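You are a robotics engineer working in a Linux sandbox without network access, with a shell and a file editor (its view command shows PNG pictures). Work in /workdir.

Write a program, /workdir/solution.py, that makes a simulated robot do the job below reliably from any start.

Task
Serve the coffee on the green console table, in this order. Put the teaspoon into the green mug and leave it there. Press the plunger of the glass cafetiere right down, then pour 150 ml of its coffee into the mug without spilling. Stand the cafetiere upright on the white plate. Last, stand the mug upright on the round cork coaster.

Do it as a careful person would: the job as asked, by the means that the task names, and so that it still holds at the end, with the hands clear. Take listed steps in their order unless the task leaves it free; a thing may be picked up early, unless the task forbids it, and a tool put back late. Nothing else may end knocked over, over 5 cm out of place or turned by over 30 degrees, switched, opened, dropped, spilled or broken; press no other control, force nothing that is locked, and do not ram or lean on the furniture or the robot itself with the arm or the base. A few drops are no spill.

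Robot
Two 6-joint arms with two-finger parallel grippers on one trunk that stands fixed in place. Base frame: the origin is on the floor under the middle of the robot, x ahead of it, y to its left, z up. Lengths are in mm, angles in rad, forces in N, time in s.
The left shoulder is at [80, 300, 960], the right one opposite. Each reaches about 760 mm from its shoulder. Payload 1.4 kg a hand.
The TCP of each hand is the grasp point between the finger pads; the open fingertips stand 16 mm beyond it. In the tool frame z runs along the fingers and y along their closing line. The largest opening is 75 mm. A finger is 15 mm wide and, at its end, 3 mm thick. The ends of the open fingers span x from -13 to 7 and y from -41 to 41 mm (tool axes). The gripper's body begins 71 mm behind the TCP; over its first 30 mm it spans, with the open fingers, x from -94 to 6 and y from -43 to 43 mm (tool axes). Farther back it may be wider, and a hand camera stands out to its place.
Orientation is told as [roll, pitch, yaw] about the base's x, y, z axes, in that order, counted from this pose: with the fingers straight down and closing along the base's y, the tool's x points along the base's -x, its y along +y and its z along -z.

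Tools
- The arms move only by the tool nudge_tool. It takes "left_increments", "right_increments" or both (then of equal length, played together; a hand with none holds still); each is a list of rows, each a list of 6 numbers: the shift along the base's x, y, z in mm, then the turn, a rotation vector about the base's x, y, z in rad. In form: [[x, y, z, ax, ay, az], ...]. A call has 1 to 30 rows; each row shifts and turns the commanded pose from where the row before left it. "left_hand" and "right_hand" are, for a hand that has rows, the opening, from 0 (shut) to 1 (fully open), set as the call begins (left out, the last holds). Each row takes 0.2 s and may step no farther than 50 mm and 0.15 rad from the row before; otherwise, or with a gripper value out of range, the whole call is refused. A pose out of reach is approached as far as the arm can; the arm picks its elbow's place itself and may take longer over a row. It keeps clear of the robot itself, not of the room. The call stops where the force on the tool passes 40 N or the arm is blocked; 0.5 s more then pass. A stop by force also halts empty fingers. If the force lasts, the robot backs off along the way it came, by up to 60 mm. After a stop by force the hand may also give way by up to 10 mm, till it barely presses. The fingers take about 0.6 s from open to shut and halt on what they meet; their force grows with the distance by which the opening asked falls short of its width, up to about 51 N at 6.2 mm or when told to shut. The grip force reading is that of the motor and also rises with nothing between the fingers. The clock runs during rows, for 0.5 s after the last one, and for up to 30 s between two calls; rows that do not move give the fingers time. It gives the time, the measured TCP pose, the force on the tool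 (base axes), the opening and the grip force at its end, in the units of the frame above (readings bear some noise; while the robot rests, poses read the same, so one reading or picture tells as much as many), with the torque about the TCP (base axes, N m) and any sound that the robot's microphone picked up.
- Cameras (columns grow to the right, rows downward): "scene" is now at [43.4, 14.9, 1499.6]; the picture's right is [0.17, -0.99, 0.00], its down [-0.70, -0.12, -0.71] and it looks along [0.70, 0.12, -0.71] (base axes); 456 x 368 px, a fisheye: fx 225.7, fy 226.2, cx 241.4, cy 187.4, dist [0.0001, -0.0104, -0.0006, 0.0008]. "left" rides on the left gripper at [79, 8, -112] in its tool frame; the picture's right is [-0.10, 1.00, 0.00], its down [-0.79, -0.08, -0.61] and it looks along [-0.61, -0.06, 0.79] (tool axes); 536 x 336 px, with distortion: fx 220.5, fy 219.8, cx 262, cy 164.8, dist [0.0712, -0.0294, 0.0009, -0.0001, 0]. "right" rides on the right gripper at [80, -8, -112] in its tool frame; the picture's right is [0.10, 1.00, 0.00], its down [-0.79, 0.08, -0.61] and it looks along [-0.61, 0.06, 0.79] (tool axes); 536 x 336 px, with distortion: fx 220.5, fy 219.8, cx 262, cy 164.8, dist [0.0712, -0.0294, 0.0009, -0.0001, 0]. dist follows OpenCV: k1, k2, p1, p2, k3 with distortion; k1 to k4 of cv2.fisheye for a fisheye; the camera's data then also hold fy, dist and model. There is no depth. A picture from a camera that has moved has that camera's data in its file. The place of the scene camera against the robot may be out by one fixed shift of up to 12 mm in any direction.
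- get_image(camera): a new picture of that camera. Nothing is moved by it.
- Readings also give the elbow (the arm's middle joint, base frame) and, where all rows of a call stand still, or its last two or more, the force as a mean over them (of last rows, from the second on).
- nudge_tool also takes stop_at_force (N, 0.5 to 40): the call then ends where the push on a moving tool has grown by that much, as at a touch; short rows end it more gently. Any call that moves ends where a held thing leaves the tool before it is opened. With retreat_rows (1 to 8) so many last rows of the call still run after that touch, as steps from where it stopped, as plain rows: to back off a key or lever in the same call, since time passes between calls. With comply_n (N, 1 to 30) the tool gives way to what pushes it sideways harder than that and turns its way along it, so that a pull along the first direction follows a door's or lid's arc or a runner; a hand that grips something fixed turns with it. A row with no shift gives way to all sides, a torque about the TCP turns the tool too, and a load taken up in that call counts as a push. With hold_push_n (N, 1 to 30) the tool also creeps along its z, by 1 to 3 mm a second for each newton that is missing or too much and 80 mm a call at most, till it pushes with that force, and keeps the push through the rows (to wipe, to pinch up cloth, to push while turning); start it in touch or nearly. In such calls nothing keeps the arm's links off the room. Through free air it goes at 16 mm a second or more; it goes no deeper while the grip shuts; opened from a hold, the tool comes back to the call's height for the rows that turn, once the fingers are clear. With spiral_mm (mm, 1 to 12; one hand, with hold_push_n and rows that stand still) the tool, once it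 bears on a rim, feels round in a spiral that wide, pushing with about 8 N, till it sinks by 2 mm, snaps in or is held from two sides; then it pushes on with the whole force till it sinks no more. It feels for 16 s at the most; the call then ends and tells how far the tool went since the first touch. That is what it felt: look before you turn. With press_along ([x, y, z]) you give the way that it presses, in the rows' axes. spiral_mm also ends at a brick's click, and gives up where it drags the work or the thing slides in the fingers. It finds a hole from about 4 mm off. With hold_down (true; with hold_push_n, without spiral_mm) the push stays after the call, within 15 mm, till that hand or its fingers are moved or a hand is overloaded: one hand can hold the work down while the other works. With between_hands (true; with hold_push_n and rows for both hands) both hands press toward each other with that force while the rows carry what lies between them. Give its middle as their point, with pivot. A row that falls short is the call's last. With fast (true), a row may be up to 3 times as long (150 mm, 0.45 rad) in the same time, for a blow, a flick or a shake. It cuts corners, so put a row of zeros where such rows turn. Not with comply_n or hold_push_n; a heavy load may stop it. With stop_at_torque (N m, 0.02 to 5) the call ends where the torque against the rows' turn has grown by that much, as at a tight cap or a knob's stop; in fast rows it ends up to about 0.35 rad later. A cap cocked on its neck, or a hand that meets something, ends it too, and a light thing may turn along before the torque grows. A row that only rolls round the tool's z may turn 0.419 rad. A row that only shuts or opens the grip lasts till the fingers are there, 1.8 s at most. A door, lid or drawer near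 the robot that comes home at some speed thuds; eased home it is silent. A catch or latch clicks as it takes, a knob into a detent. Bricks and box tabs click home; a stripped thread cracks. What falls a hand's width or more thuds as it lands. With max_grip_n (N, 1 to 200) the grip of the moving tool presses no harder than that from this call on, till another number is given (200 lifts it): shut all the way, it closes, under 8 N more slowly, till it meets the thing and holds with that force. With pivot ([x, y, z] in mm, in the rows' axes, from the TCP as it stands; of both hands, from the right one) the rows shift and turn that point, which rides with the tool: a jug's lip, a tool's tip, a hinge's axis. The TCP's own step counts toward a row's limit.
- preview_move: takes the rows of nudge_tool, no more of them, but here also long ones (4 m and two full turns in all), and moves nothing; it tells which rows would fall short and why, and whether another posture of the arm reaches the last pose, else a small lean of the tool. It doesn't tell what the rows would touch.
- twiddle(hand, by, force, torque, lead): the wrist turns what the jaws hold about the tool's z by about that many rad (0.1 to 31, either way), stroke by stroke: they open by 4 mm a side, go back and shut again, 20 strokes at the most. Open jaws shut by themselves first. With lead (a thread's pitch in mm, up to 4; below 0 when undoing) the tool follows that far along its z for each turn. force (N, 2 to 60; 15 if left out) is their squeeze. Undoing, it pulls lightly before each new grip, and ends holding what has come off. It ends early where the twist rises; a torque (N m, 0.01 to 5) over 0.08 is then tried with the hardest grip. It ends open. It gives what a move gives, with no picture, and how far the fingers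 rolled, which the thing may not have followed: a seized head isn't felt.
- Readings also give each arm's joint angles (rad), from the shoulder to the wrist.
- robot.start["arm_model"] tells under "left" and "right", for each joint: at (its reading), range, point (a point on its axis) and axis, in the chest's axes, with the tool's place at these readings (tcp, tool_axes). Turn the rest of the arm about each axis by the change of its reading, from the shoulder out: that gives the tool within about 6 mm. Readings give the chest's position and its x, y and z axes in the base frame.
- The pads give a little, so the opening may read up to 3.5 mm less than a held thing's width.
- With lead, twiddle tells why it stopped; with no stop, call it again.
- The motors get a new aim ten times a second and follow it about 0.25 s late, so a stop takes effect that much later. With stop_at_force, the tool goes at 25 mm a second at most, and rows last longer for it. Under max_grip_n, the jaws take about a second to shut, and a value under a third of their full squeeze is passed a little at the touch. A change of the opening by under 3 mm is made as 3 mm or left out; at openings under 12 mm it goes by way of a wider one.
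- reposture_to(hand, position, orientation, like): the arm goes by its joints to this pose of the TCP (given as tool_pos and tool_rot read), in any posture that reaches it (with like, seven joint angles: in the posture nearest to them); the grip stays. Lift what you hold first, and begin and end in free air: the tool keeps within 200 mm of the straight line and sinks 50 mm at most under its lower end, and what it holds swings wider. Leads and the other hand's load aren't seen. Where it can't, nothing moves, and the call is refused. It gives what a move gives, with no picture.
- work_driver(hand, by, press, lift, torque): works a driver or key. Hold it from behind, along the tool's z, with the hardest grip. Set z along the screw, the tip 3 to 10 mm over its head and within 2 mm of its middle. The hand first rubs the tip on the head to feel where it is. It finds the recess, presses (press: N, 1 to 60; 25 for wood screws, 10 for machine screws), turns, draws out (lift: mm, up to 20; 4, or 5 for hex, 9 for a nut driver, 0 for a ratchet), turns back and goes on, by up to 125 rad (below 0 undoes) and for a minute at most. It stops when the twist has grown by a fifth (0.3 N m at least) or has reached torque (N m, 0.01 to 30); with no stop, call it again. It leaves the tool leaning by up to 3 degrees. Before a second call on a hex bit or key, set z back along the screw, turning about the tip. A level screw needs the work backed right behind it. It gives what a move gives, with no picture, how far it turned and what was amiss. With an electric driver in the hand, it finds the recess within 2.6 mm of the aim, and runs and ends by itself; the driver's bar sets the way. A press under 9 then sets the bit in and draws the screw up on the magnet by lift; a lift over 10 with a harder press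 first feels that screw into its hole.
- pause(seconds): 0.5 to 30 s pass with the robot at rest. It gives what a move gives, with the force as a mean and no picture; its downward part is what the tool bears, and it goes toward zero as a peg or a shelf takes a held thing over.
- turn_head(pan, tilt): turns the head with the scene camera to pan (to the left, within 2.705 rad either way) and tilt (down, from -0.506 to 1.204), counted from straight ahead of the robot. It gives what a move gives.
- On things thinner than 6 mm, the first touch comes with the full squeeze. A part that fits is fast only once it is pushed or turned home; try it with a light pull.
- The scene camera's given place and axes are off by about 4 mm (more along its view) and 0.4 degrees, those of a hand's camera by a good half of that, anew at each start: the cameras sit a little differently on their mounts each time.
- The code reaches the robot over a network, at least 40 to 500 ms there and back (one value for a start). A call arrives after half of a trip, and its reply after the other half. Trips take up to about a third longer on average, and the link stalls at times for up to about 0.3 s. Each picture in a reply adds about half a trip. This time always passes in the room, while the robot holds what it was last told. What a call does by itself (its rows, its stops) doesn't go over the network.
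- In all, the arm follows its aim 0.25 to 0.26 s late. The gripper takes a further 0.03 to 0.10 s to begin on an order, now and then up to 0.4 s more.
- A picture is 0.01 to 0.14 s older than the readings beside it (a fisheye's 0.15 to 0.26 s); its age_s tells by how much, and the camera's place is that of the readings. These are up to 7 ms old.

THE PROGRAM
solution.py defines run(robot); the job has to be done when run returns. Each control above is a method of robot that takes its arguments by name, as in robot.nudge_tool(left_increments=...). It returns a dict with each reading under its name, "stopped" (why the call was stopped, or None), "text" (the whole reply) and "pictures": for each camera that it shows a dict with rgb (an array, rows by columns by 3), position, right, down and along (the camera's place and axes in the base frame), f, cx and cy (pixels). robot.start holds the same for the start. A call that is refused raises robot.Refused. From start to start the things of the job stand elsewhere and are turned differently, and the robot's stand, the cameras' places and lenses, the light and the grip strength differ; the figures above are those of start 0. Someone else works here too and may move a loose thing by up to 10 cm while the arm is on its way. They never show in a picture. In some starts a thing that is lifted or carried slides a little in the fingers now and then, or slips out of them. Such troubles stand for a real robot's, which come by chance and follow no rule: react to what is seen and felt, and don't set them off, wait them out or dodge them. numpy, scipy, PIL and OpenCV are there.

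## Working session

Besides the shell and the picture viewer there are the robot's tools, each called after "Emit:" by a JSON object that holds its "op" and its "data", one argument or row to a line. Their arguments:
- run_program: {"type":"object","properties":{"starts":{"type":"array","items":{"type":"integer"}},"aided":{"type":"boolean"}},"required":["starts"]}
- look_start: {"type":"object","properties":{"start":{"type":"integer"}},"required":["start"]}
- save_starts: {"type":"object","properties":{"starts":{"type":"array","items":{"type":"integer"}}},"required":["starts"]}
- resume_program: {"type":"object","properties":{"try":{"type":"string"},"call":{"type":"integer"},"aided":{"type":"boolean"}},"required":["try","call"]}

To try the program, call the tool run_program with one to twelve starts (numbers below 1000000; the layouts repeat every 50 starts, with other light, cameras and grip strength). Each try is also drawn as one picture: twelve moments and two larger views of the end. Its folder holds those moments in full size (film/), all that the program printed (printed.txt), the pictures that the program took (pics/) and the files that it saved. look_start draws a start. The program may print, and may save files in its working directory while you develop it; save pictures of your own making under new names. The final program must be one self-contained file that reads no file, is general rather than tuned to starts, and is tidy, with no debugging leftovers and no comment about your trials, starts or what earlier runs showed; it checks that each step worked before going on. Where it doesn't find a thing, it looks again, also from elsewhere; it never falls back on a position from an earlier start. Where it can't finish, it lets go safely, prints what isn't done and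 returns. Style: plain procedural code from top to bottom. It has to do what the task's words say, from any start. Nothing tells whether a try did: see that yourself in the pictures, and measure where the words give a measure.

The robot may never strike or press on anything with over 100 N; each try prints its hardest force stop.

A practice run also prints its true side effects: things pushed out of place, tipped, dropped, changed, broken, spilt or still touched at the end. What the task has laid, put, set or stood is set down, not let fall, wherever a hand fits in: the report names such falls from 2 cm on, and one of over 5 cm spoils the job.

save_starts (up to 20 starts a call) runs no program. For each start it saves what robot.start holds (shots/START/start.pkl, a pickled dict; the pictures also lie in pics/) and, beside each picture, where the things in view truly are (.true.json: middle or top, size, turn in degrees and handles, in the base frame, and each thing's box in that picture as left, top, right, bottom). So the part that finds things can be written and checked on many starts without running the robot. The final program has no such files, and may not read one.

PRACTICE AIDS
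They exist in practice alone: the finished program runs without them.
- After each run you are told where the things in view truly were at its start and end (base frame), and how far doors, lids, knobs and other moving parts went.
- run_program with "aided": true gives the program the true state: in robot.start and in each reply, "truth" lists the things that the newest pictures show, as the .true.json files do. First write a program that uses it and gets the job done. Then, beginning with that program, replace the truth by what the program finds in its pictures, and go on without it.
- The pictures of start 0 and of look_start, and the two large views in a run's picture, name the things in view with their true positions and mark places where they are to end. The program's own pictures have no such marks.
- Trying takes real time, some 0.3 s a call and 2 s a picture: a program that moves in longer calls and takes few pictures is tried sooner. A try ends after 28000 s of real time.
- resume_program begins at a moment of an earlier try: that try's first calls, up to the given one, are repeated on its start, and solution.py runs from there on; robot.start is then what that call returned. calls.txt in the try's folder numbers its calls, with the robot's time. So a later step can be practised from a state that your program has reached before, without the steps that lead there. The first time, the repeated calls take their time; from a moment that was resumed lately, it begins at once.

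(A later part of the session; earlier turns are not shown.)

```bash
cd /workdir; cat src/p6.py src/p9.py src/dev.py src/x0.py src/x3.py
```

```text
# ---------------------------------------------------------------- pouring

LIP = np.array([-46.0, 0.0, 167.0])
WANTED_ML, ENOUGH_ML, RUN_ON_ML = 150.0, 140.0, 4.0
FIRST_TILT, LAST_TILT = 45 * DEG, 92 * DEG
EASY_SIDE = -125 * DEG      # with its handle this way, the upright cafetiere bends the wrist little


def pouring_frame(mug, side, tilt):
    """The cafetiere's frame when it is tilted so far toward the mug from this side (the bearing of its handle)."""
    axes, early = spin(UP * side) @ spin(-EY * tilt), ramp(tilt, FIRST_TILT, 0)
    out, height = 20 + 57 * early, max(LIFT["pot"] + 167 * np.cos(tilt), 112 + 45 * np.cos(tilt))
    return mug + out * toward(side) + height * UP - axes @ LIP, axes @ spin(UP * (EASY_SIDE - side) * early)


def give(hand, pose, load):
    """By how many mm the command must lead a pose to bear a load. Beyond about 90, a call ends as blocked."""
    q = joints_for(hand, pose)
    return length(tool_pose(hand, q + sag(hand, q, *load))[0] - pose[0])


def best_pour(s, spot):
    """(cost, side) of the best way to pour into the mug, were it standing at this spot."""
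    mug, best = np.r_[spot[:2], TABLE], (np.inf, None)
    solids = obstacles(s, ["pot", "mug"])
    for side in np.arange(-125, -64, 10) * DEG:
        frames = [pouring_frame(mug, side, tilt) for tilt in (0, FIRST_TILT, 88 * DEG)]
        poses = [compose(frame, POT_GRIP) for frame in frames]
        crowded = np.max(ramp(np.abs(wrap(spot[2] + sticking_out(s) - side)), 85 * DEG, 50 * DEG))
        bend = max(give("right", poses[0], POT_LOAD) - 5, give("right", poses[1], POT_LOAD))
        cost = 2 * crowded + (side + 95 * DEG) ** 2 + 3 * ramp(bend, 58, 74)
        if crowded < 1 and cost < best[0]:
            spare = ease("right", poses, solids, 12, 20, POT_LOAD)
            spare = min(spare, room_beside("pot", np.r_[frames[0][0][:2], EASY_SIDE], 10, solids) / 15)
            if spare > 0.2:
                best = min(best, (cost + 2 * (1 - spare), side))
    return best


def place_mug(s):
    """See to it that the mug stands where it can be filled and lets the cafetiere be taken. True if it did before."""
    cost_of_staying = best_pour(s, s.x[SLOT["mug"]])[0] + best_twist(s)[0]
    if cost_of_staying < 2.5:
        return True
    move = best_mug_move(s)
    if move[0] + 0.5 >= cost_of_staying:
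        return cost_of_staying < np.inf
    move_mug(s, move)
    return False


def face_handle(s):
    """Turn the cafetiere till the right hand can take its handle. True if it could before."""
    cost, angle = best_twist(s)
    if angle:
        twist_pot(s, angle)
    return cost < np.inf and not angle


def take_pot(s):
    """Grip the cafetiere's handle. Whether the right hand has it."""
    if not close_in(s, "right", "pot", POT_GRIP, POT_STANDOFFS, POT_GAP):
        return False
    settle(s, "right")
    slide(s, "right", compose(thing_pose(s, "pot"), POT_GRIP), 9)
    settle(s, "right", 4, 1)
    set_fingers(s, "right", 0)
    hold(s, "right", "pot", POT_GRIP, (POT_LOAD[0] - 0.0098 * s.poured, POT_LOAD[1]))
    return still_holds(s, "right")


def tilting(s, side, start, end):
    """The cafetiere's frames from one tilt (left out) to another, over the mug."""
    tilts = np.linspace(start, end, max(4, int(abs(end - start) / (4.5 * DEG))) + 1)[1:]
    return [pouring_frame(place(s, "mug"), side, tilt) for tilt in tilts]


def pouring_spot(s, side):
    return np.r_[pouring_frame(place(s, "mug"), side, 0)[0][:2], EASY_SIDE]


def way_to_mug(s):
    """(side, frames): how to bring the held cafetiere up to the mug; None if that is barred."""
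    side = best_pour(s, s.x[SLOT["mug"]])[1]
    way = side and low_way(s, "right", s.x[SLOT["pot"]], pouring_spot(s, side), LIFT["pot"])
    return way and (side, way)


def pouring_balls(s, side, way):
    """Balls that cover the right arm and the cafetiere on their way to the mug and all through the pour."""
    balls = []
    for frame in (way + tilting(s, side, 0, LAST_TILT))[::3]:
        balls += [arm_balls("right", joints_for("right", compose(frame, POT_GRIP)), 12),
                  np.c_[frame[0] + np.outer([150, KNOB_DOWN], frame[1][:, 2]), [62, 14]]]
    return np.vstack(balls)


def sits_firmly(s, before):
    """Whether the squeeze has lasted, and the hand's camera shows the cafetiere's upper half as in a view from before."""
    corners = project(before, compose(POT_GRIP, before.mount), np.array([(30, -40, 85), (-25, -40, 165)]))
    (left, top), (right, bottom) = np.sort(corners, 0).astype(int)
    old, new = (np.gradient(cv2.GaussianBlur(view.shades[LIGHT], (0, 0), 1.5), axis=0)[top:bottom, left:right]
                for view in (before, take(s, "right")))
    old, new = (np.clip(np.nan_to_num(edges), -0.06, 0.06) for edges in (old[14:-14, 14:-14], new))
    alike = cv2.matchTemplate(new, old, cv2.TM_CCORR_NORMED).max() > 0.3
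    s.regrips += not alike
    return (alike or s.regrips > 4) and s.reading["right_gripper_force"] > 0.7 * s.arm["right"].squeeze


def watch_pour(s):
    """Note how full the mug is and where the knob is over it. False if either does not show or the cafetiere has slid."""
    arm, view = s.arm["right"], take(s, "left")
    mug, frame = mug_in_view(s, view), held_frame(s, "right")
    if mug is None:
        return False
    poured = coffee_in_mug(s, view, mug)
    arm.weight, s.poured = arm.weight - 0.0098 * (poured - s.poured), poured
    knob = "knob", knob_outline(KNOB_DOWN, 16), shifted(frame, mug - place(s, "mug"))
    slid, strength = find_part(s, view, *knob, 22.0, 0.15)
    if strength > 0.4 and length(slid) > 28:
        return False
    slid, strength = find_part(s, view, *knob, 10.0)
    if strength > 0.3 and length(slid) > 6:
        arm.grip = shifted(arm.grip, -0.5 * slid @ frame[1])
    return strength > 0.25


def pour_on(s, side, tilt):
    """Tilt the cafetiere on from this tilt, in ever smaller steps, till the mug has its coffee. Gives the last tilt."""
    before = [s.poured] * 2
    while tilt < LAST_TILT and (watch_pour(s) or watch_pour(s)):
        missing, gain = WANTED_ML - RUN_ON_ML - s.poured, max(0.0, (s.poured - before[-2]) / 2)
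        before.append(s.poured)
        if missing < 0.5 + 0.3 * gain:
            break
        if pose_error(s, "right") > 9:
            learn_trim(s, "right")
        start, tilt = tilt, tilt + np.clip((missing - gain) / 60, 0.12, 1.3) * DEG
        if not haul(s, "right", tilting(s, side, start, tilt)):
            break
    return tilt


def fill_mug(s, side):
    """Pour, hold back and read the level once it is calm; top up if that is short. Gives the last tilt."""
    tilt = FIRST_TILT
    if not haul(s, "right", tilting(s, side, 0, tilt)):
        return tilt
    settle(s, "right", 4, 2)
    for _ in range(3):
        tilt = pour_on(s, side, tilt)
        if tilt == FIRST_TILT:
            break
        back, s.drained = max(FIRST_TILT, tilt - 14 * DEG), tilt >= LAST_TILT
        haul(s, "right", tilting(s, side, tilt, back))
        s.reading = s.robot.pause(seconds=2.5)
        if not watch_pour(s) or s.poured > ENOUGH_ML + 2 or s.drained:
            return back
        tilt -= 0.5 * DEG
        haul(s, "right", tilting(s, side, back, tilt - 4 * DEG) + tilting(s, side, tilt - 4 * DEG, tilt))
    return tilt


def plate_spot(s):
    """The spot on the plate at which the right arm holds the cafetiere most easily; None if it cannot get there."""
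    solids, plans = obstacles(s, ["pot"]), []
    for angle in np.arange(-160, -39, 10) * DEG:
        spot = np.r_[place(s, "plate")[:2], angle]
        poses = [compose(frame_at(s, spot, lift), shifted(POT_GRIP, shift))
                 for lift, shift in ((30, 0 * UP), (0, 0 * UP), (0, POT_STANDOFFS[0]))]
        spare = min(ease("right", poses[:1], solids, 12, 10, POT_LOAD), ease("right", poses, solids, POT_GAP, 10))
        if spare > -0.5:
            plans.append((give("right", poses[0], POT_LOAD) / 30 - 2 * spare, spot))
    return cheapest(plans)[1]


def pour_coffee(s):
    """One attempt at the pour or at what it needs first; the cafetiere goes on to the plate in the same grip."""
    if s.drained or not (place_mug(s) and face_handle(s)):
        return False
    plan = take_pot(s) and way_to_mug(s)
    plan = plan and peep(s, -20 * DEG, pouring_balls(s, *plan)) and way_to_mug(s)
    before = take(s, "right")
    if plan and haul(s, "right", plan[1]) and sits_firmly(s, before):
        arm, side = s.arm["right"], plan[0]
        grip, back = arm.grip, tilting(s, side, fill_mug(s, side), 0)
        arm.grip, rises = grip, np.linspace(0, LIFT["plate"] - LIFT["pot"], len(back))
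        stand_on(s, "right", "plate", lambda: plate_spot(s) if s.poured > ENOUGH_ML else None, pouring_spot(s, side),
                 [shifted(frame, rise * UP) for frame, rise in zip(back, rises)])
    elif s.held:
        release(s, "right")
    return s.poured > ENOUGH_ML


def pot_onto_plate(s):
    """One attempt at standing the cafetiere on the plate, unless it stands there."""
    if length(place(s, "plate")[:2] - place(s, "pot")[:2]) < 20:
        return True
    if face_handle(s) and take_pot(s):
        stand_on(s, "right", "plate", lambda: plate_spot(s), s.x[SLOT["pot"]].copy())
    elif s.held:
        release(s, "right")
    return False


# ---------------------------------------------------------------- the job

def begin(robot):
    """The program's state, with both hands raised from the table."""
    start = robot.start
    s = SimpleNamespace(robot=robot, reading=start, x=np.zeros(len(SPREAD)), cov=np.diag(SPREAD ** 2), known=set(),
                        handled=set(), held=None, seen={}, missed={}, base=dict.fromkeys(THINGS, TABLE), knob=KNOB_UP, lean=None,
                        poured=0.0, drained=False, regrips=0, detours=0, pan=None, front=np.inf, clutter=np.zeros((0, 5)), views=[], first_views=[], mount={}, arm={})
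    for hand in SIDE:
        pose = read_pose(start, hand)
        s.mount[hand] = compose(inverse(pose), camera_as_read(start["pictures"][hand]))
        s.arm[hand] = SimpleNamespace(command=pose, goal=pose, trim=np.zeros(6), way=np.zeros(6), weight=0.0, load=0.0,
                                      centre=np.zeros(3), grip=None, planned=None, home=None, squeeze=0.0, balls=NO_BALLS)
    for hand in SIDE:
        x, y, z = s.arm[hand].goal[0]
        slide(s, hand, (np.array([x - 15, y, max(z, TABLE + 108)]), aim(0, 72 * DEG)), 30)
    s.first_views = [take(s, hand) for hand in SIDE]
    return s


def serve(s):
    """The last step's attempt: it ends only when one look shows the cafetiere and the mug in their places."""
    return pot_onto_plate(s) and mug_onto_coaster(s)


def achieve(s, attempt, tries):
    """Look at the table and make an attempt, again and again till it tells that its step is done."""
    for _ in range(tries):
        if not (survey(s) or survey(s)):
            return False
        if attempt(s):
            return True
    return False


def run(robot):
    s = begin(robot)
    steps = [(spoon_into_mug, 8, "the teaspoon is not in the mug"), (press_plunger, 6, "the plunger is not pressed down"),
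             (pour_coffee, 14, "the 150 ml are not poured"), (pot_onto_plate, 8, "the cafetiere is not on the plate"),
             (serve, 8, "the mug is not on the coaster")]
    for i, (attempt, tries, _) in enumerate(steps):
        if not achieve(s, attempt, tries):
            print("Not done: " + "; ".join(step[2] for step in steps[i:]) + ".")
            break
    for hand in SIDE:
        rest(s, hand)


# ================================================================ DEV ONLY
import pickle, time, traceback
np.set_printoptions(precision=1, suppress=True, linewidth=200)
_LOG = open('log.txt', 'w')
_S = [None]
_N = [0]; _moves = []
def log(*a):
    s = _S[0]
    print('%6.1f' % (s.reading['time'] if s else 0), *a, file=_LOG, flush=True)
def _fmt(v):
    if isinstance(v, (bool, np.bool_, str, type(None))): return str(v)
    if isinstance(v, (float, np.floating)): return '%.2f' % v
    if isinstance(v, np.ndarray) and v.size <= 6: return str(v.round(2))
    if isinstance(v, tuple) and len(v) == 2 and isinstance(v[1], np.ndarray) and v[1].shape == (3, 3):
        z, x = v[1][:, 2], v[1][:, 0]
        h, p = np.arctan2(z[1], z[0]), -np.arcsin(z[2]); m = aim(h, p).T @ v[1]
        return '<%s h%.0f p%.0f r%.0f>' % (v[0].round(0), h / DEG, p / DEG, np.arctan2(m[1, 0], m[0, 0]) / DEG)
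    if isinstance(v, tuple) and len(v) <= 4: return '(' + ','.join(_fmt(k) for k in v) + ')'
    if isinstance(v, int): return str(v)
    return '_'
_depth = [0]
def _trace(name):
    if name not in globals(): return
    f = globals()[name]
    def g(s, *a, **k):
        _S[0] = s
        log('  ' * _depth[0] + name, *map(_fmt, a), *('%s=%s' % (i, _fmt(j)) for i, j in k.items()))
        _depth[0] += 1
        try: r = f(s, *a, **k)
        finally: _depth[0] -= 1
        if r is not None: log('  ' * _depth[0] + '->', name, _fmt(r))
        return r
    globals()[name] = g
_follow, _refine, _take, _support = follow, refine, take, support
def follow(s, hand, poses, weights=None, **o):
    _S[0] = s
    r = _follow(s, hand, poses, weights, **o)
    t = true_pose(s, hand); R = s.reading; A = s.arm[hand]; q = joints_for(hand, poses[-1])
    _moves.append((hand, len(poses), q, true_joints(s, hand), A.way.copy(), A.trim.copy(), sag(hand, q, A.weight, A.centre), A.weight, s.held, R[hand + '_finger_gap'], R['time']))
    log('  ' * _depth[0] + '.', hand[0], len(poses), _fmt(poses[-1]), 'err', t[0] - poses[-1][0], turn_between(poses[-1][1], t[1]) / DEG,
        'lag %.0f' % length(read_pose(R, hand)[0] - s.arm[hand].command[0]), 'F', R[hand + '_force'], 'gap', R[hand + '_finger_gap'], R[hand + '_gripper_force'],
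        'w%.1f' % s.arm[hand].weight, r or '', R.get('sound') or '')
    return r
_views = []
def take(s, camera):
    v = _take(s, camera); _N[0] += 1; v.n = _N[0]
    _views.append((camera, v.picture, {k: u for k, u in s.reading.items() if k != 'pictures'}, s.x.copy(), s.cov.copy(), set(s.known), s.knob, dict(s.base), dict(held=s.held, clutter=s.clutter, lean=s.lean, arm=pickle.loads(pickle.dumps(s.arm)), goals={h: s.arm[h].goal for h in SIDE})))
    log('  ' * _depth[0] + 'pic', len(_views) - 1, camera)
    return v
def refine(s, view, names):
    x0 = s.x.copy(); _refine(s, view, names); d = s.x - x0
    log('  ' * _depth[0] + 'refine', view.name, ' '.join('%s %s/%.2f' % (n[:3], (d[SLOT[n]] / [1, 1, DEG]), _support(s, [view], n, s.x[SLOT[n]])) for n in names),
        s.x[SLOT[view.name]] / DEG if view.name != 'scene' else '')
def where(s):
    log('AT', ' '.join('%s %s' % (n, s.x[SLOT[n]] / [1, 1, DEG]) for n in sorted(s.known)), 'knob', s.knob, 'lean', s.lean and round(s.lean / DEG), 'ml %.0f' % s.poured)
def snap(s, tag):
    where(s)
    d = {k: v for k, v in vars(s).items() if k != 'robot'}
    pickle.dump(d, open('snap_%s.pkl' % tag, 'wb')); log('SNAP', tag, 'calls', s.robot.n)
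class _Count:
    def __init__(self, r): self.r, self.n, self.start, self.Refused = r, 0, r.start, r.Refused
    def __getattr__(self, k):
        def f(**a):
            self.n += 1; return getattr(self.r, k)(**a)
        return f
def restore(robot, path):
    s = SimpleNamespace(robot=robot, **pickle.load(open('/workdir/runs/' + path, 'rb'))); _S[0] = s; return s
for _n in '''undisturbed measure close_in travel set_fingers pinch_spoon draw_spoon lay_spoon dip_spoon spoon_into_mug locate let_go press_plunger take_knob push_home knob_height twist_pot move_mug set_down mug_onto_coaster place_mug has_moved lift_mug peep pour_on take_pot fill_mug stand_on release pour_coffee pot_onto_plate'''.split() + TRACE.split(): _trace(_n)
_survey, _K = survey, [0]
def survey(s):
    r = _survey(s); _K[0] += 1; snap(s, str(_K[0])); return r
_ml, _part, _lean = coffee_in_mug, find_part, spoon_lean
def coffee_in_mug(s, v, m):
    r = _ml(s, v, m); log('  ' * _depth[0] + 'ML %.0f' % r, 'tilt %.1f' % (np.arccos(held_frame(s, 'right')[1][2, 2]) / DEG) if s.held else ''); return r
def find_part(s, v, n, *a):
    r = _part(s, v, n, *a); log('  ' * _depth[0] + 'part', n, r[0], '%.2f' % r[1]); return r
def spoon_lean(s, v, m):
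    r = _lean(s, v, m); log('  ' * _depth[0] + 'LEAN', r and round(r / DEG)); return r
_run = run
def run(robot):
    robot = _Count(robot)
    try: dev_run(robot)
    except Exception:
        log(traceback.format_exc()); print(traceback.format_exc()[-400:])
    finally:
        if _S[0]: where(_S[0]); pickle.dump((_views, _S[0].mount), open('views.pkl', 'wb')); pickle.dump(_moves, open('moves.pkl', 'wb'))
_mt = cv2.matchTemplate
def _match(a, b, m):
    r = _mt(a, b, m); log('  ' * _depth[0] + 'LIKE %.2f' % r.max(), np.array(np.unravel_index(np.argmax(r), r.shape)) - 14); return r
cv2.matchTemplate = _match

TRACE = 'sits_firmly'
def dev_run(robot): _run(robot)

TRACE = 'sits_firmly'
CANDS = open('/workdir/resume.txt').read().split()
def dev_run(robot):
    here = np.array(robot.start['pictures']['right']['position'])
    ss = [restore(robot, c) for c in CANDS]
    s = min(ss, key=lambda s: length(np.array(s.views[-1].picture['position']) - here)); _S[0] = s
    log('resumed', length(np.array(s.views[-1].picture['position']) - here))
    fresh = dict(missed={}, drained=False, regrips=0)
    for k, v in fresh.items(): vars(s).setdefault(k, v)
    globals()['begin'] = lambda r: s
    steps = [(spoon_into_mug, 8), (press_plunger, 6), (pour_coffee, 5), (pot_onto_plate, 4), (serve, 4)]
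    first = 0 if s.lean is None else 1 if s.knob > KNOB_DOWN else 2 if s.poured < 140 else 3
    for a, n in steps[first:]:
        if not achieve(s, a, n): print('failed', a); break
    for h in SIDE: rest(s, h)
```

```bash
cd /workdir; ls runs/036_start110 runs/036_start110/film | head -60; grep -n "mug_onto_coaster" runs/036_start110/log.txt | head; tail -75 runs/036_start110/log.txt | cut -c1-220
```

```text
runs/036_start110:
calls.txt
film
film.png
log.txt
moves.pkl
pics
printed.txt
snap_1.pkl
snap_10.pkl
snap_2.pkl
snap_3.pkl
snap_4.pkl
snap_5.pkl
snap_6.pkl
snap_7.pkl
snap_8.pkl
snap_9.pkl
solution.py
views.pkl

runs/036_start110/film:
00_0s.png
01_53s.png
02_80s.png
03_115s.png
04_149s.png
05_179s.png
06_246s.png
07_294s.png
08_360s.png
09_415s.png
10_437s.png
11_469s.png
544: 353.5 mug_onto_coaster
594: 399.5 -> mug_onto_coaster False
 408.9   . l 13 <[ 320.  270. 1170.] h-12 p40 r-0> err [-0.8  0.6  2.4] [-0.1 -0.2  0.1] lag 4 F [-0.2, 1.9, -2.7] gap 0.0 39.2 w0.0  
 408.9 travel right <[ 320. -270. 1170.] h12 p40 r-0>
 413.4   . r 18 <[ 320. -270. 1170.] h12 p40 r0> err [ 2.4  0.6 -2.8] [0.  0.3 0. ] lag 1 F [-1.2, -1.1, 2.5] gap 0.0 27.0 w0.0  
 414.7 pic 104 scene
 414.7 pic 105 left
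 414.7 pic 106 right
 414.7 locate _ mug
 414.7 refine scene coa [0.4 0.1 0. ]/0.25 pla [-0.2 -0.1 -0. ]/0.70 pot [ 0.1  0.1 -0.1]/0.29 
 414.7 refine left coa [-0.  0. -0.]/0.00 pla [ 0.1  0.2 -0. ]/0.58 pot [-0.2  0.   0. ]/0.00 [-0.3  1.  -0.2  2.7 -1.8  3.8]
 414.7 refine right coa [0. 0. 0.]/0.00 pla [ 0. -0.  0.]/0.00 pot [ 0. -0.  0.]/0.16 [-0.5  0.   0.3  2.6 -0.3 -3.3]
 414.7 locate _ mug
 414.7 refine scene coa [0.4 0.1 0. ]/0.28 pla [-0.2 -0.1 -0. ]/0.70 pot [ 0.1  0.1 -0.1]/0.29 
 414.7 refine left coa [-0.  0. -0.]/0.00 pla [ 0.   0.1 -0. ]/0.61 pot [-0.1  0.   0. ]/0.00 [-0.3  1.  -0.2  2.7 -1.7  3.9]
 414.7 refine right coa [ 0. -0.  0.]/0.00 pla [ 0.1 -0.   0. ]/0.00 pot [ 0.  -0.1  0. ]/0.22 [-0.5  0.1  0.4  2.6 -0.3 -3.3]
 414.7 travel left <[ 310.  410. 1100.] h-25 p38 r0> gap=0
 423.3   . l 13 <[ 310.  410. 1100.] h-25 p38 r-0> err [-2.3 -0.8 -2.6] [-0.4  0.7  0.2] lag 2 F [0.7, -0.5, -0.1] gap 0.0 39.2 w0.0  
 423.3 travel right <[ 310. -410. 1100.] h25 p38 r-0> gap=0
 427.5   . r 17 <[ 310. -410. 1100.] h25 p38 r0> err [ 1.1  0.4 -3.8] [ 0.3  0.4 -0.3] lag 4 F [-0.1, 4.0, -2.9] gap 0.0 27.3 w0.0  
 429.1 pic 107 scene
 429.1 pic 108 left
 429.1 pic 109 right
 429.1 locate _ mug
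 429.1 refine scene coa [-0.   0.2 -0. ]/0.23 pla [-0.1 -0.2 -0. ]/0.68 pot [ 0.2  0.1 -0.1]/0.42 
 429.1 refine left coa [-0. -0. -0.]/0.00 pla [ 0.  0. -0.]/0.53 pot [-0.1  0.   0.2]/0.59 [-0.3  1.  -0.2  2.6 -1.7  3.9]
 429.1 refine right coa [0.2 0.1 0. ]/0.00 pla [ 0.3  0.2 -0. ]/0.58 pot [ 0.6 -0.2 -0.5]/0.60 [-0.5 -0.2  0.4  2.7 -0.4 -3.5]
 429.1 locate _ mug
 429.1 refine scene coa [ 0.   0.1 -0. ]/0.23 pla [-0.1 -0.2 -0. ]/0.68 pot [ 0.2  0.1 -0.1]/0.43 
 429.1 refine left coa [-0. -0. -0.]/0.00 pla [ 0.  0. -0.]/0.51 pot [-0.1  0.   0.2]/0.59 [-0.2  1.  -0.2  2.6 -1.7  4. ]
 429.1 refine right coa [0.1 0.  0. ]/0.00 pla [ 0.1  0.1 -0. ]/0.59 pot [ 0.3 -0.2 -0.2]/0.61 [-0.5 -0.3  0.4  2.7 -0.4 -3.5]
 429.1 AT coaster [ 374.2 -492.6   -4. ] plate [ 409.5 -338.2   -5.3] pot [ 415.8 -343.6  -47.3] knob 209.0 lean -44 ml 151
 429.1 SNAP 9 calls 236
 437.0 pic 110 scene
 437.0 pic 111 left
 437.0 pic 112 right
 437.0 locate _ mug
 437.0 refine scene coa [-0.  0. -0.]/0.27 pla [-0.1 -0.1 -0. ]/0.70 pot [ 0.1  0.1 -0. ]/0.43 
 437.0 refine left coa [-0.  0. -0.]/0.00 pla [ 0.1  0.  -0. ]/0.51 pot [-0.1 -0.   0.1]/0.60 [-0.2  1.  -0.2  2.6 -1.7  4. ]
 437.0 refine right coa [0.1 0.  0. ]/0.00 pla [ 0.1  0.  -0. ]/0.62 pot [ 0.2 -0.1 -0. ]/0.62 [-0.5 -0.3  0.4  2.7 -0.3 -3.6]
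 437.0 locate _ mug
 437.0 refine scene coa [ 0.  0. -0.]/0.27 pla [-0.1 -0.1 -0. ]/0.70 pot [ 0.1  0.1 -0. ]/0.43 
 437.0 refine left coa [-0.  0. -0.]/0.00 pla [ 0.1  0.  -0. ]/0.51 pot [-0.1  0.   0.1]/0.60 [-0.2  1.  -0.2  2.5 -1.6  4. ]
 437.0 refine right coa [0. 0. 0.]/0.00 pla [0.1 0.1 0. ]/0.62 pot [ 0.1 -0.1 -0. ]/0.62 [-0.5 -0.3  0.4  2.7 -0.3 -3.6]
 437.0 travel left <[ 320.  270. 1170.] h-12 p40 r0>
 446.8   . l 13 <[ 320.  270. 1170.] h-12 p40 r-0> err [ 0.9 -0.   1.3] [ 0.  -0.4 -0.1] lag 5 F [1.2, 2.4, 0.7] gap 0.0 38.8 w0.0  
 446.8 travel right <[ 320. -270. 1170.] h12 p40 r-0>
 451.3   . r 18 <[ 320. -270. 1170.] h12 p40 r0> err [ 2.3  0.7 -2.9] [-0.   0.4 -0.1] lag 1 F [0.2, -0.6, 2.4] gap 0.0 27.0 w0.0  
 452.6 pic 113 scene
 452.6 pic 114 left
 452.6 pic 115 right
 452.6 locate _ mug
 452.6 refine scene coa [0.1 0.  0. ]/0.28 pla [-0.2 -0.1 -0. ]/0.72 pot [ 0.   0.1 -0. ]/0.31 
 452.6 refine left coa [ 0.  0. -0.]/0.00 pla [ 0.1  0.1 -0. ]/0.51 pot [-0.  0.  0.]/0.00 [-0.2  1.  -0.2  2.6 -1.6  4. ]
 452.6 refine right coa [-0.  0. -0.]/0.00 pla [-0.  0.  0.]/0.00 pot [-0.  0.  0.]/0.16 [-0.5 -0.3  0.4  2.7 -0.3 -3.7]
 452.6 locate _ mug
 452.6 refine scene coa [0.1 0.  0. ]/0.28 pla [-0.2 -0.1 -0. ]/0.72 pot [ 0.   0.1 -0. ]/0.31 
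 452.6 refine left coa [ 0.  0. -0.]/0.00 pla [ 0.  0. -0.]/0.51 pot [-0.  0.  0.]/0.00 [-0.2  1.  -0.1  2.6 -1.6  4.1]
 452.6 refine right coa [ 0. -0.  0.]/0.00 pla [ 0. -0.  0.]/0.00 pot [ 0. -0.  0.]/0.18 [-0.5 -0.3  0.5  2.7 -0.3 -3.7]
 452.6 travel left <[ 310.  410. 1100.] h-25 p38 r0> gap=0
 462.4   . l 13 <[ 310.  410. 1100.] h-25 p38 r-0> err [-0.2 -1.3 -1.9] [-0.1  0.6 -0.1] lag 3 F [2.4, 1.4, 3.2] gap 0.0 39.6 w0.0  
 462.4 travel right <[ 310. -410. 1100.] h25 p38 r-0> gap=0
 466.7   . r 17 <[ 310. -410. 1100.] h25 p38 r0> err [ 0.6  1.1 -4.9] [ 0.5  0.6 -0.3] lag 4 F [0.8, 2.0, -1.0] gap 0.0 27.3 w0.0  
 468.2 pic 116 scene
 468.2 pic 117 left
 468.2 pic 118 right
 468.2 locate _ mug
 468.2 refine scene coa [-0.   0.1 -0. ]/0.29 pla [-0.1 -0.1 -0. ]/0.69 pot [ 0.1  0.  -0.1]/0.44 
 468.2 refine left coa [ 0. -0.  0.]/0.00 pla [ 0.1  0.  -0. ]/0.55 pot [-0.1 -0.   0.2]/0.59 [-0.2  1.  -0.2  2.6 -1.6  4.1]
 468.2 refine right coa [-0.  0. -0.]/0.00 pla [0.  0.1 0. ]/0.61 pot [-0.2 -0.1  0. ]/0.61 [-0.5 -0.4  0.4  2.7 -0.4 -3.7]
 468.2 locate _ mug
 468.2 refine scene coa [-0.   0.1 -0. ]/0.29 pla [-0.1 -0.1 -0. ]/0.69 pot [ 0.1  0.  -0.1]/0.44 
 468.2 refine left coa [ 0. -0.  0.]/0.00 pla [ 0.1  0.  -0. ]/0.55 pot [-0.1 -0.   0.2]/0.59 [-0.2  1.  -0.2  2.6 -1.6  4.1]
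 468.2 refine right coa [-0. -0. -0.]/0.00 pla [0.1 0.1 0. ]/0.61 pot [-0.1 -0.1  0. ]/0.61 [-0.5 -0.4  0.4  2.7 -0.4 -3.7]
 468.2 AT coaster [ 374.2 -492.3   -4. ] plate [ 409.4 -338.4   -5.4] pot [ 415.7 -343.6  -47. ] knob 209.0 lean -44 ml 151
 468.2 SNAP 10 calls 252
 468.2 AT coaster [ 374.2 -492.3   -4. ] plate [ 409.4 -338.4   -5.4] pot [ 415.7 -343.6  -47. ] knob 209.0 lean -44 ml 151
```

```bash
cd /workdir; sed -n 520,600p runs/036_start110/log.txt | cut -c1-230
```

```text
 353.5 refine scene coa [-0.4 -0.5  0. ]/0.93 mug [ 0.5  0.3 -0.1]/0.52 pla [-0.1 -0.1 -0. ]/0.57 
 353.5 refine left coa [ 0.9  1.  -0. ]/1.00 mug [-0.2  0.2 -0. ]/0.41 pla [-0.  0.  0.]/0.42 [-0.7  0.7  0.1  2.3 -2.   3.5]
 353.5 refine right coa [-0.7  0.1  0. ]/0.91 mug [ 0.2 -0.2  0. ]/0.62 pla [-0.1  0.2 -0. ]/0.51 [-0.2  0.4  0.7  2.1 -0.1 -2.9]
 353.5 locate _ pot
 353.5 refine scene coa [-0.3 -0.7  0. ]/0.93 mug [ 0.3  0.3 -0.1]/0.52 pla [-0.3 -0.1 -0. ]/0.70 pot [ 1.9 -0.2 -2.1]/0.44 
 353.5 refine left coa [ 1.1  0.8 -0. ]/1.00 mug [0.1 0.3 0.1]/0.41 pla [ 0.1  0.  -0. ]/0.56 pot [-0.7  0.1  1.9]/0.56 [-0.7  0.7  0.1  2.3 -2.   3.5]
 353.5 refine right coa [-0.5  0.1 -0. ]/0.92 mug [ 0.3 -0.2  0.1]/0.65 pla [ 0.6  0.2 -0.1]/0.60 pot [ 0.9 -0.4  1. ]/0.53 [-0.3  0.3  0.4  2.3 -0.3 -3. ]
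 353.5 AT coaster [417.  345.7  -2. ] mug [532.   90.   61.7] plate [ 408.7 -339.3   -5. ] pot [ 414.2 -343.5  -46.2] knob 209.0 lean -44 ml 151
 353.5 SNAP 7 calls 190
 353.5 pot_onto_plate
 353.5 -> pot_onto_plate True
 353.5 pic 85 scene
 353.5 pic 86 left
 353.5 pic 87 right
 353.5 refine scene coa [0. 0. 0.]/0.92 mug [ 0.2  0.2 -0.1]/0.52 pla [-0.2 -0.1 -0. ]/0.69 pot [ 0.3  0.1 -0.1]/0.43 
 353.5 refine left coa [ 0.4  0.1 -0. ]/0.99 mug [0.  0.1 0. ]/0.42 pla [ 0.1  0.  -0. ]/0.54 pot [-0.  -0.1  0. ]/0.56 [-0.7  0.7  0.1  2.3 -2.   3.5]
 353.5 refine right coa [-0. -0. -0.]/0.91 mug [ 0.3 -0.1  0. ]/0.65 pla [ 0.4  0.5 -0. ]/0.55 pot [ 0.3 -0.  -0. ]/0.58 [-0.4  0.2  0.3  2.4 -0.3 -3.1]
 353.5 refine scene coa [-0.  0.  0.]/0.92 mug [ 0.2  0.2 -0.1]/0.52 pla [-0.2 -0.1 -0. ]/0.69 pot [ 0.2  0.1 -0.1]/0.43 
 353.5 refine left coa [ 0.3  0.1 -0. ]/0.99 mug [-0.   0.1  0. ]/0.42 pla [ 0.1  0.  -0. ]/0.54 pot [-0.1 -0.1  0. ]/0.57 [-0.7  0.6  0.1  2.3 -2.   3.4]
 353.5 refine right coa [ 0. -0. -0.]/0.90 mug [ 0.3 -0.1  0. ]/0.65 pla [ 0.3  0.5 -0. ]/0.55 pot [ 0.3 -0.  -0.1]/0.59 [-0.5  0.2  0.2  2.5 -0.3 -3.1]
 353.5 AT coaster [417.7 345.9  -2. ] mug [533.   90.4  61.7] plate [ 409.3 -338.6   -5.1] pot [ 415.2 -343.6  -46.5] knob 209.0 lean -44 ml 151
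 353.5 SNAP 8 calls 193
 353.5 pot_onto_plate
 353.5 -> pot_onto_plate True
 353.5 mug_onto_coaster
 353.5   lift_mug <[-40.  -3.  92.] h-86 p48 r-0>
 353.5     close_in left mug <[-40.  -3.  92.] h-86 p48 r-0> _ 36.00
 353.5       travel left <[ 487.   66. 1077.] h-24 p48 r0> 36.00
 368.5         . l 29 <[ 487.   66. 1077.] h-24 p48 r0> err [ 0.6 -1.1  6.2] [-0.2 -0.7  0.1] lag 6 F [-8.2, 4.5, -5.3] gap 36.0 0.0 w0.0  
 368.5       undisturbed
 368.5         pic 88 scene
 368.5         pic 89 right
 368.5       -> undisturbed True
 368.5       pic 90 left
 368.5       measure _ mug
 368.5         refine left coa [-0.4  0.3  0. ]/0.00 mug [-3.3  0.1 -1.1]/0.70 pla [-0.1  0.3 -0. ]/0.78 pot [-0.4  0.3  0.1]/0.00 [-0.5  0.9 -0.1  2.4 -2.   3.9]
 368.5       -> measure True
 368.5     -> close_in True
 371.5     . l 4 <[ 497.   61. 1023.] h-25 p48 r0> err [ 0.8  0.8 -3.3] [ 0.4  0.4 -0.2] lag 3 F [-4.7, 2.2, -2.3] gap 36.0 0.1 w0.0  
 372.9     . l 3 <[ 513.   54. 1004.] h-25 p48 r0> err [-0.4  0.7  1.6] [-0.2  0.1  0.2] lag 5 F [-5.2, 2.2, -2.6] gap 36.0 0.1 w0.0  
 372.9     set_fingers left 0
 374.4     -> set_fingers 6.10
 376.1     . l 5 <[ 513.   54. 1024.] h-18 p48 r9> err [ 0.6  2.1 -1.7] [ 1.   0.  -0.1] lag 35 F [-7.9, 6.7, -9.7] gap 7.2 4.2 w4.9  
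 376.1   -> lift_mug True
 376.1   stand_on left coaster _ [530.3  94.2   1.1]
 379.9     . l 15 <[ 400.  310. 1026.] h-18 p48 r9> err [ 0.2 -0.5  1.6] [-0.2 -0.6 -0.7] lag 26 F [-0.8, -0.4, -5.4] gap 3.2 56.0 w4.9  
 379.9     has_moved coaster
 379.9       pic 91 scene
 379.9       pic 92 left
 379.9       pic 93 right
 379.9     -> has_moved True
 384.7     . l 15 <[ 365.  385. 1026.] h-19 p48 r9> err [ 2.3 -1.6  3.5] [-0.  -0.5 -0.4] lag 26 F [-1.9, -3.2, -6.6] gap 3.2 56.1 w4.9  
 385.6     . l 1 <[ 365.  385. 1026.] h-19 p48 r9> err [1.7 1.  2.5] [ 0.2 -0.3 -0.3] lag 17 F [1.4, -1.6, -3.1] gap 3.2 56.0 w4.8  
 386.5     . l 1 <[ 365.  385. 1026.] h-19 p48 r9> err [1.4 1.  2.3] [ 0.2 -0.5  0. ] lag 21 F [1.7, 0.2, -3.9] gap 3.2 56.2 w4.1  
 386.5     has_moved coaster
 386.5       pic 94 scene
 386.5       pic 95 left
 386.5       pic 96 right
 386.5     -> has_moved True
 391.2     . l 15 <[ 347.  457. 1026.] h-5 p48 r9> err [-0.5  1.2  0.7] [ 0.  -0.3  0.1] lag 29 F [-2.1, -2.7, -5.5] gap 3.2 55.6 w4.1  
 391.2     has_moved coaster
 391.2       pic 97 scene
 391.2       pic 98 left
 391.2       pic 99 right
 391.2     -> has_moved False
 391.2     set_down left [355.3 496.2   1.3]
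 391.2       pic 100 left
 395.4       . l 11 <[ 336.  464. 1025.] h-11 p48 r0> err [-1.1  5.3  0.7] [1.2 0.2 0.6] lag 3 F [-2.8, -3.4, -4.1] gap 3.2 56.2 w0.0  
 395.4     release left
 395.4       let_go left 36.00 [-15.   0. -65.]
 396.3         . l 1 <[ 336.  464. 1025.] h-11 p48 r0> err [-1.2  4.6  0.3] [0.9 0.1 0.6] lag 11 F [1.3, 2.8, 4.0] gap 3.2 56.1 w0.0  
 396.3         set_fingers left 36.00
 397.8         -> set_fingers 36.70
 399.5         . l 5 <[ 304.  471. 1083.] h-11 p48 r0> err [-0.5  1.4  0.2] [ 0.3 -0.   0.2] lag 1 F [-0.6, -3.5, -3.2] gap 36.4 0.0 w0.0  
 399.5 -> mug_onto_coaster False
 399.5 travel left <[ 310.  410. 1100.] h-25 p38 r0> gap=0
 400.9   . l 3 <[ 310.  410. 1100.] h-25 p38 r-0> err [-1.3 -0.6  0.6] [-0.3  0.5 -0. ] lag 4 F [0.8, 3.9, 3.8] gap 0.0 39.3 w0.0  
 400.9 pic 101 scene
 400.9 pic 102 left
 400.9 pic 103 right
 400.9 locate _ mug
```

View /workdir/runs/036_start110/film.png

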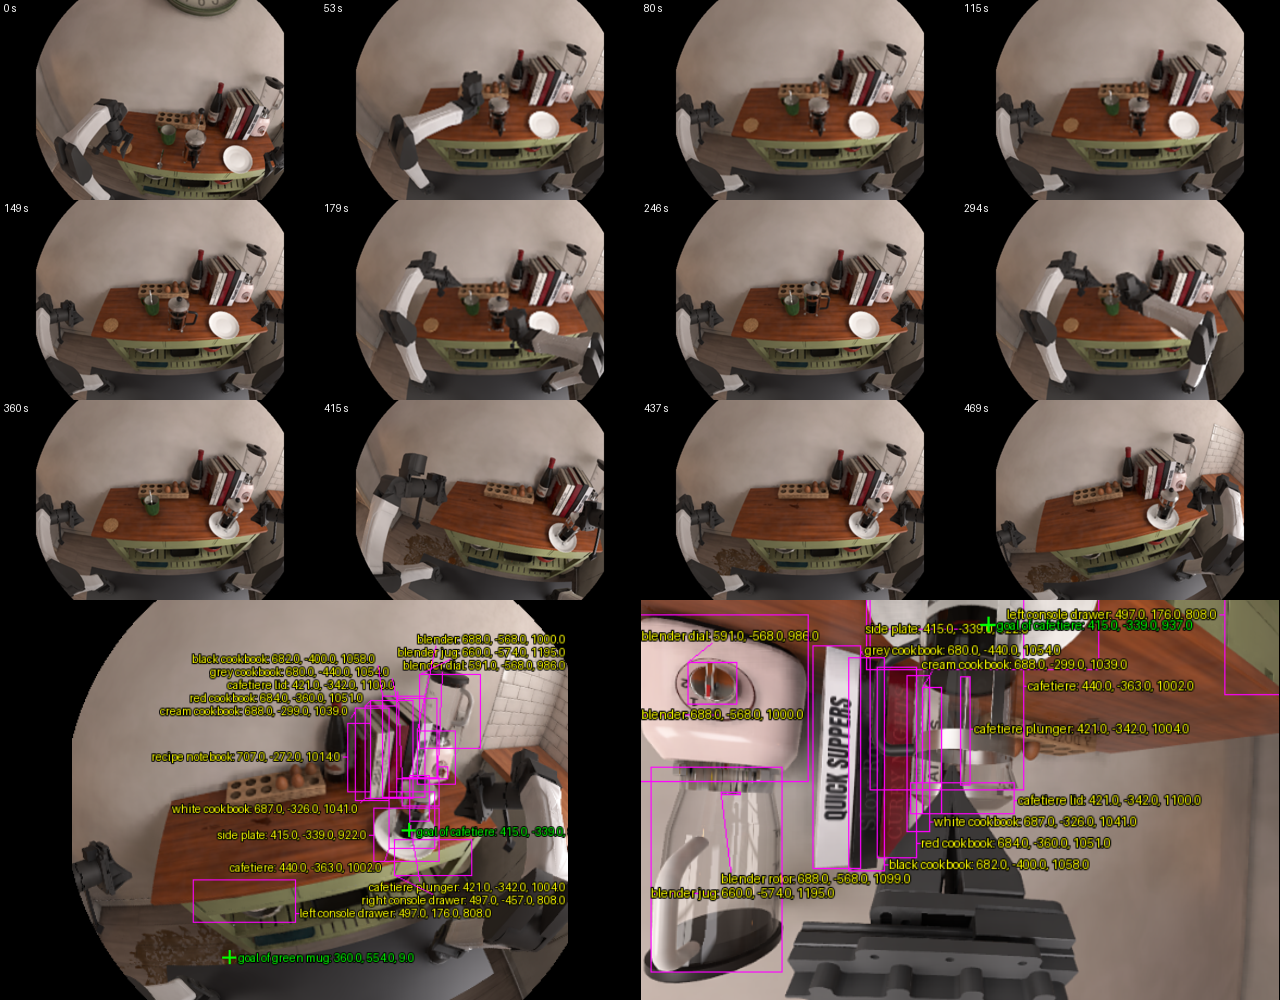

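```bash
cd /workdir; export OMP_NUM_THREADS=1 OPENBLAS_NUM_THREADS=1; cat ov2.py | head -40; python ov2.py 036_start110 1 2 90 92 95 100
```

```text
# ov2.py RUN scale cols idx.. : draw the held thing as believed
exec(open('/workdir/vw.py').read().split("if __name__")[0])
def drawheld(s,v,fr,sc,col=(0,255,255),im=None):
    if im is None: im=draw(s,v,[],sc)
    sh,px,n=expected_edges(s,v,{s.held:outline(s,s.held)},lambda st:(camera_pose(v,s.x),[fr]),np.zeros(1))[:3]
    for a in px: cv2.circle(im,tuple(np.clip((a+.5)*sc-.5,-9,2999).round().astype(int)),1,col,-1)
    return im
if __name__=='__main__':
    run,sc,cols=sys.argv[1],float(sys.argv[2]),int(sys.argv[3]);ims=[]
    for a in sys.argv[4:]:
        r=run
        if '/' in a: r,a=a.split('/')
        s,v=logged(r,int(a));im=drawheld(s,v,held_frame(s,'right' if s.held=='pot' else 'left'),sc);cv2.putText(im,r[-7:]+' '+a,(4,16),0,.5,(0,255,255),1);ims.append(im)
    sheet(ims,cols)Traceback (most recent call last):
  File "/workdir/ov2.py", line 13, in <module>
    s,v=logged(r,int(a));im=drawheld(s,v,held_frame(s,'right' if s.held=='pot' else 'left'),sc);cv2.putText(im,r[-7:]+' '+a,(4,16),0,.5,(0,255,255),1);ims.append(im)
                                         ~~~~~~~~~~^^^^^^^^^^^^^^^^^^^^^^^^^^^^^^^^^^^^^^^^
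  File "<string>", line 162, in held_frame
  File "<string>", line 83, in inverse
TypeError: 'NoneType' object is not subscriptable
```

View /workdir/v/a.png

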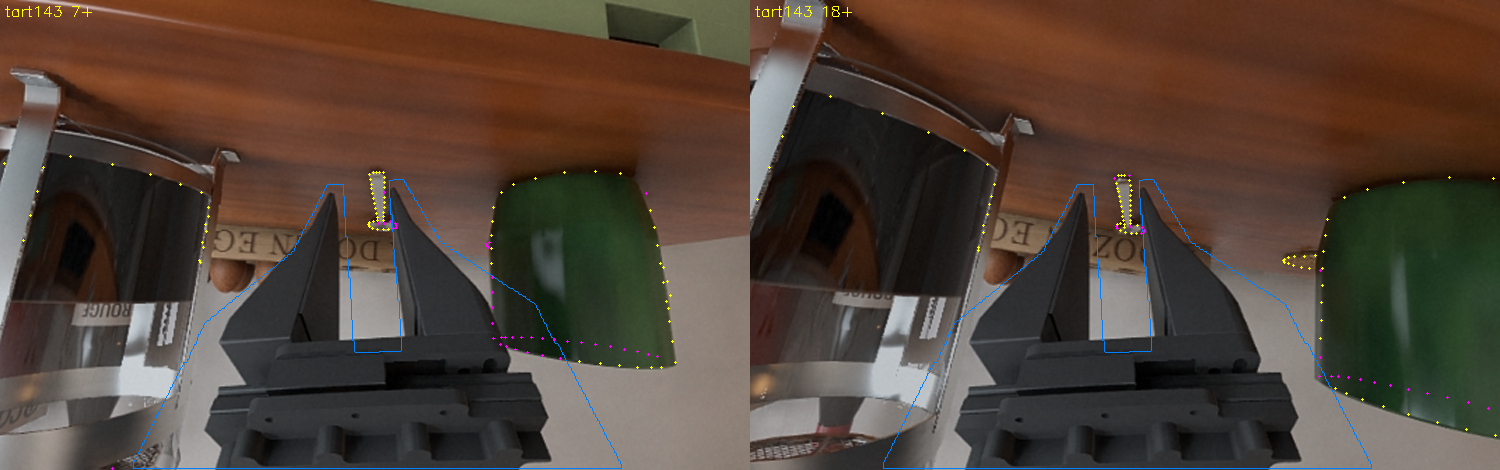

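```bash
cd /workdir; export OMP_NUM_THREADS=1 OPENBLAS_NUM_THREADS=1; python ov2.py 036_start110 1.3 2 92 95 98 100
```

```text
(no output)
```

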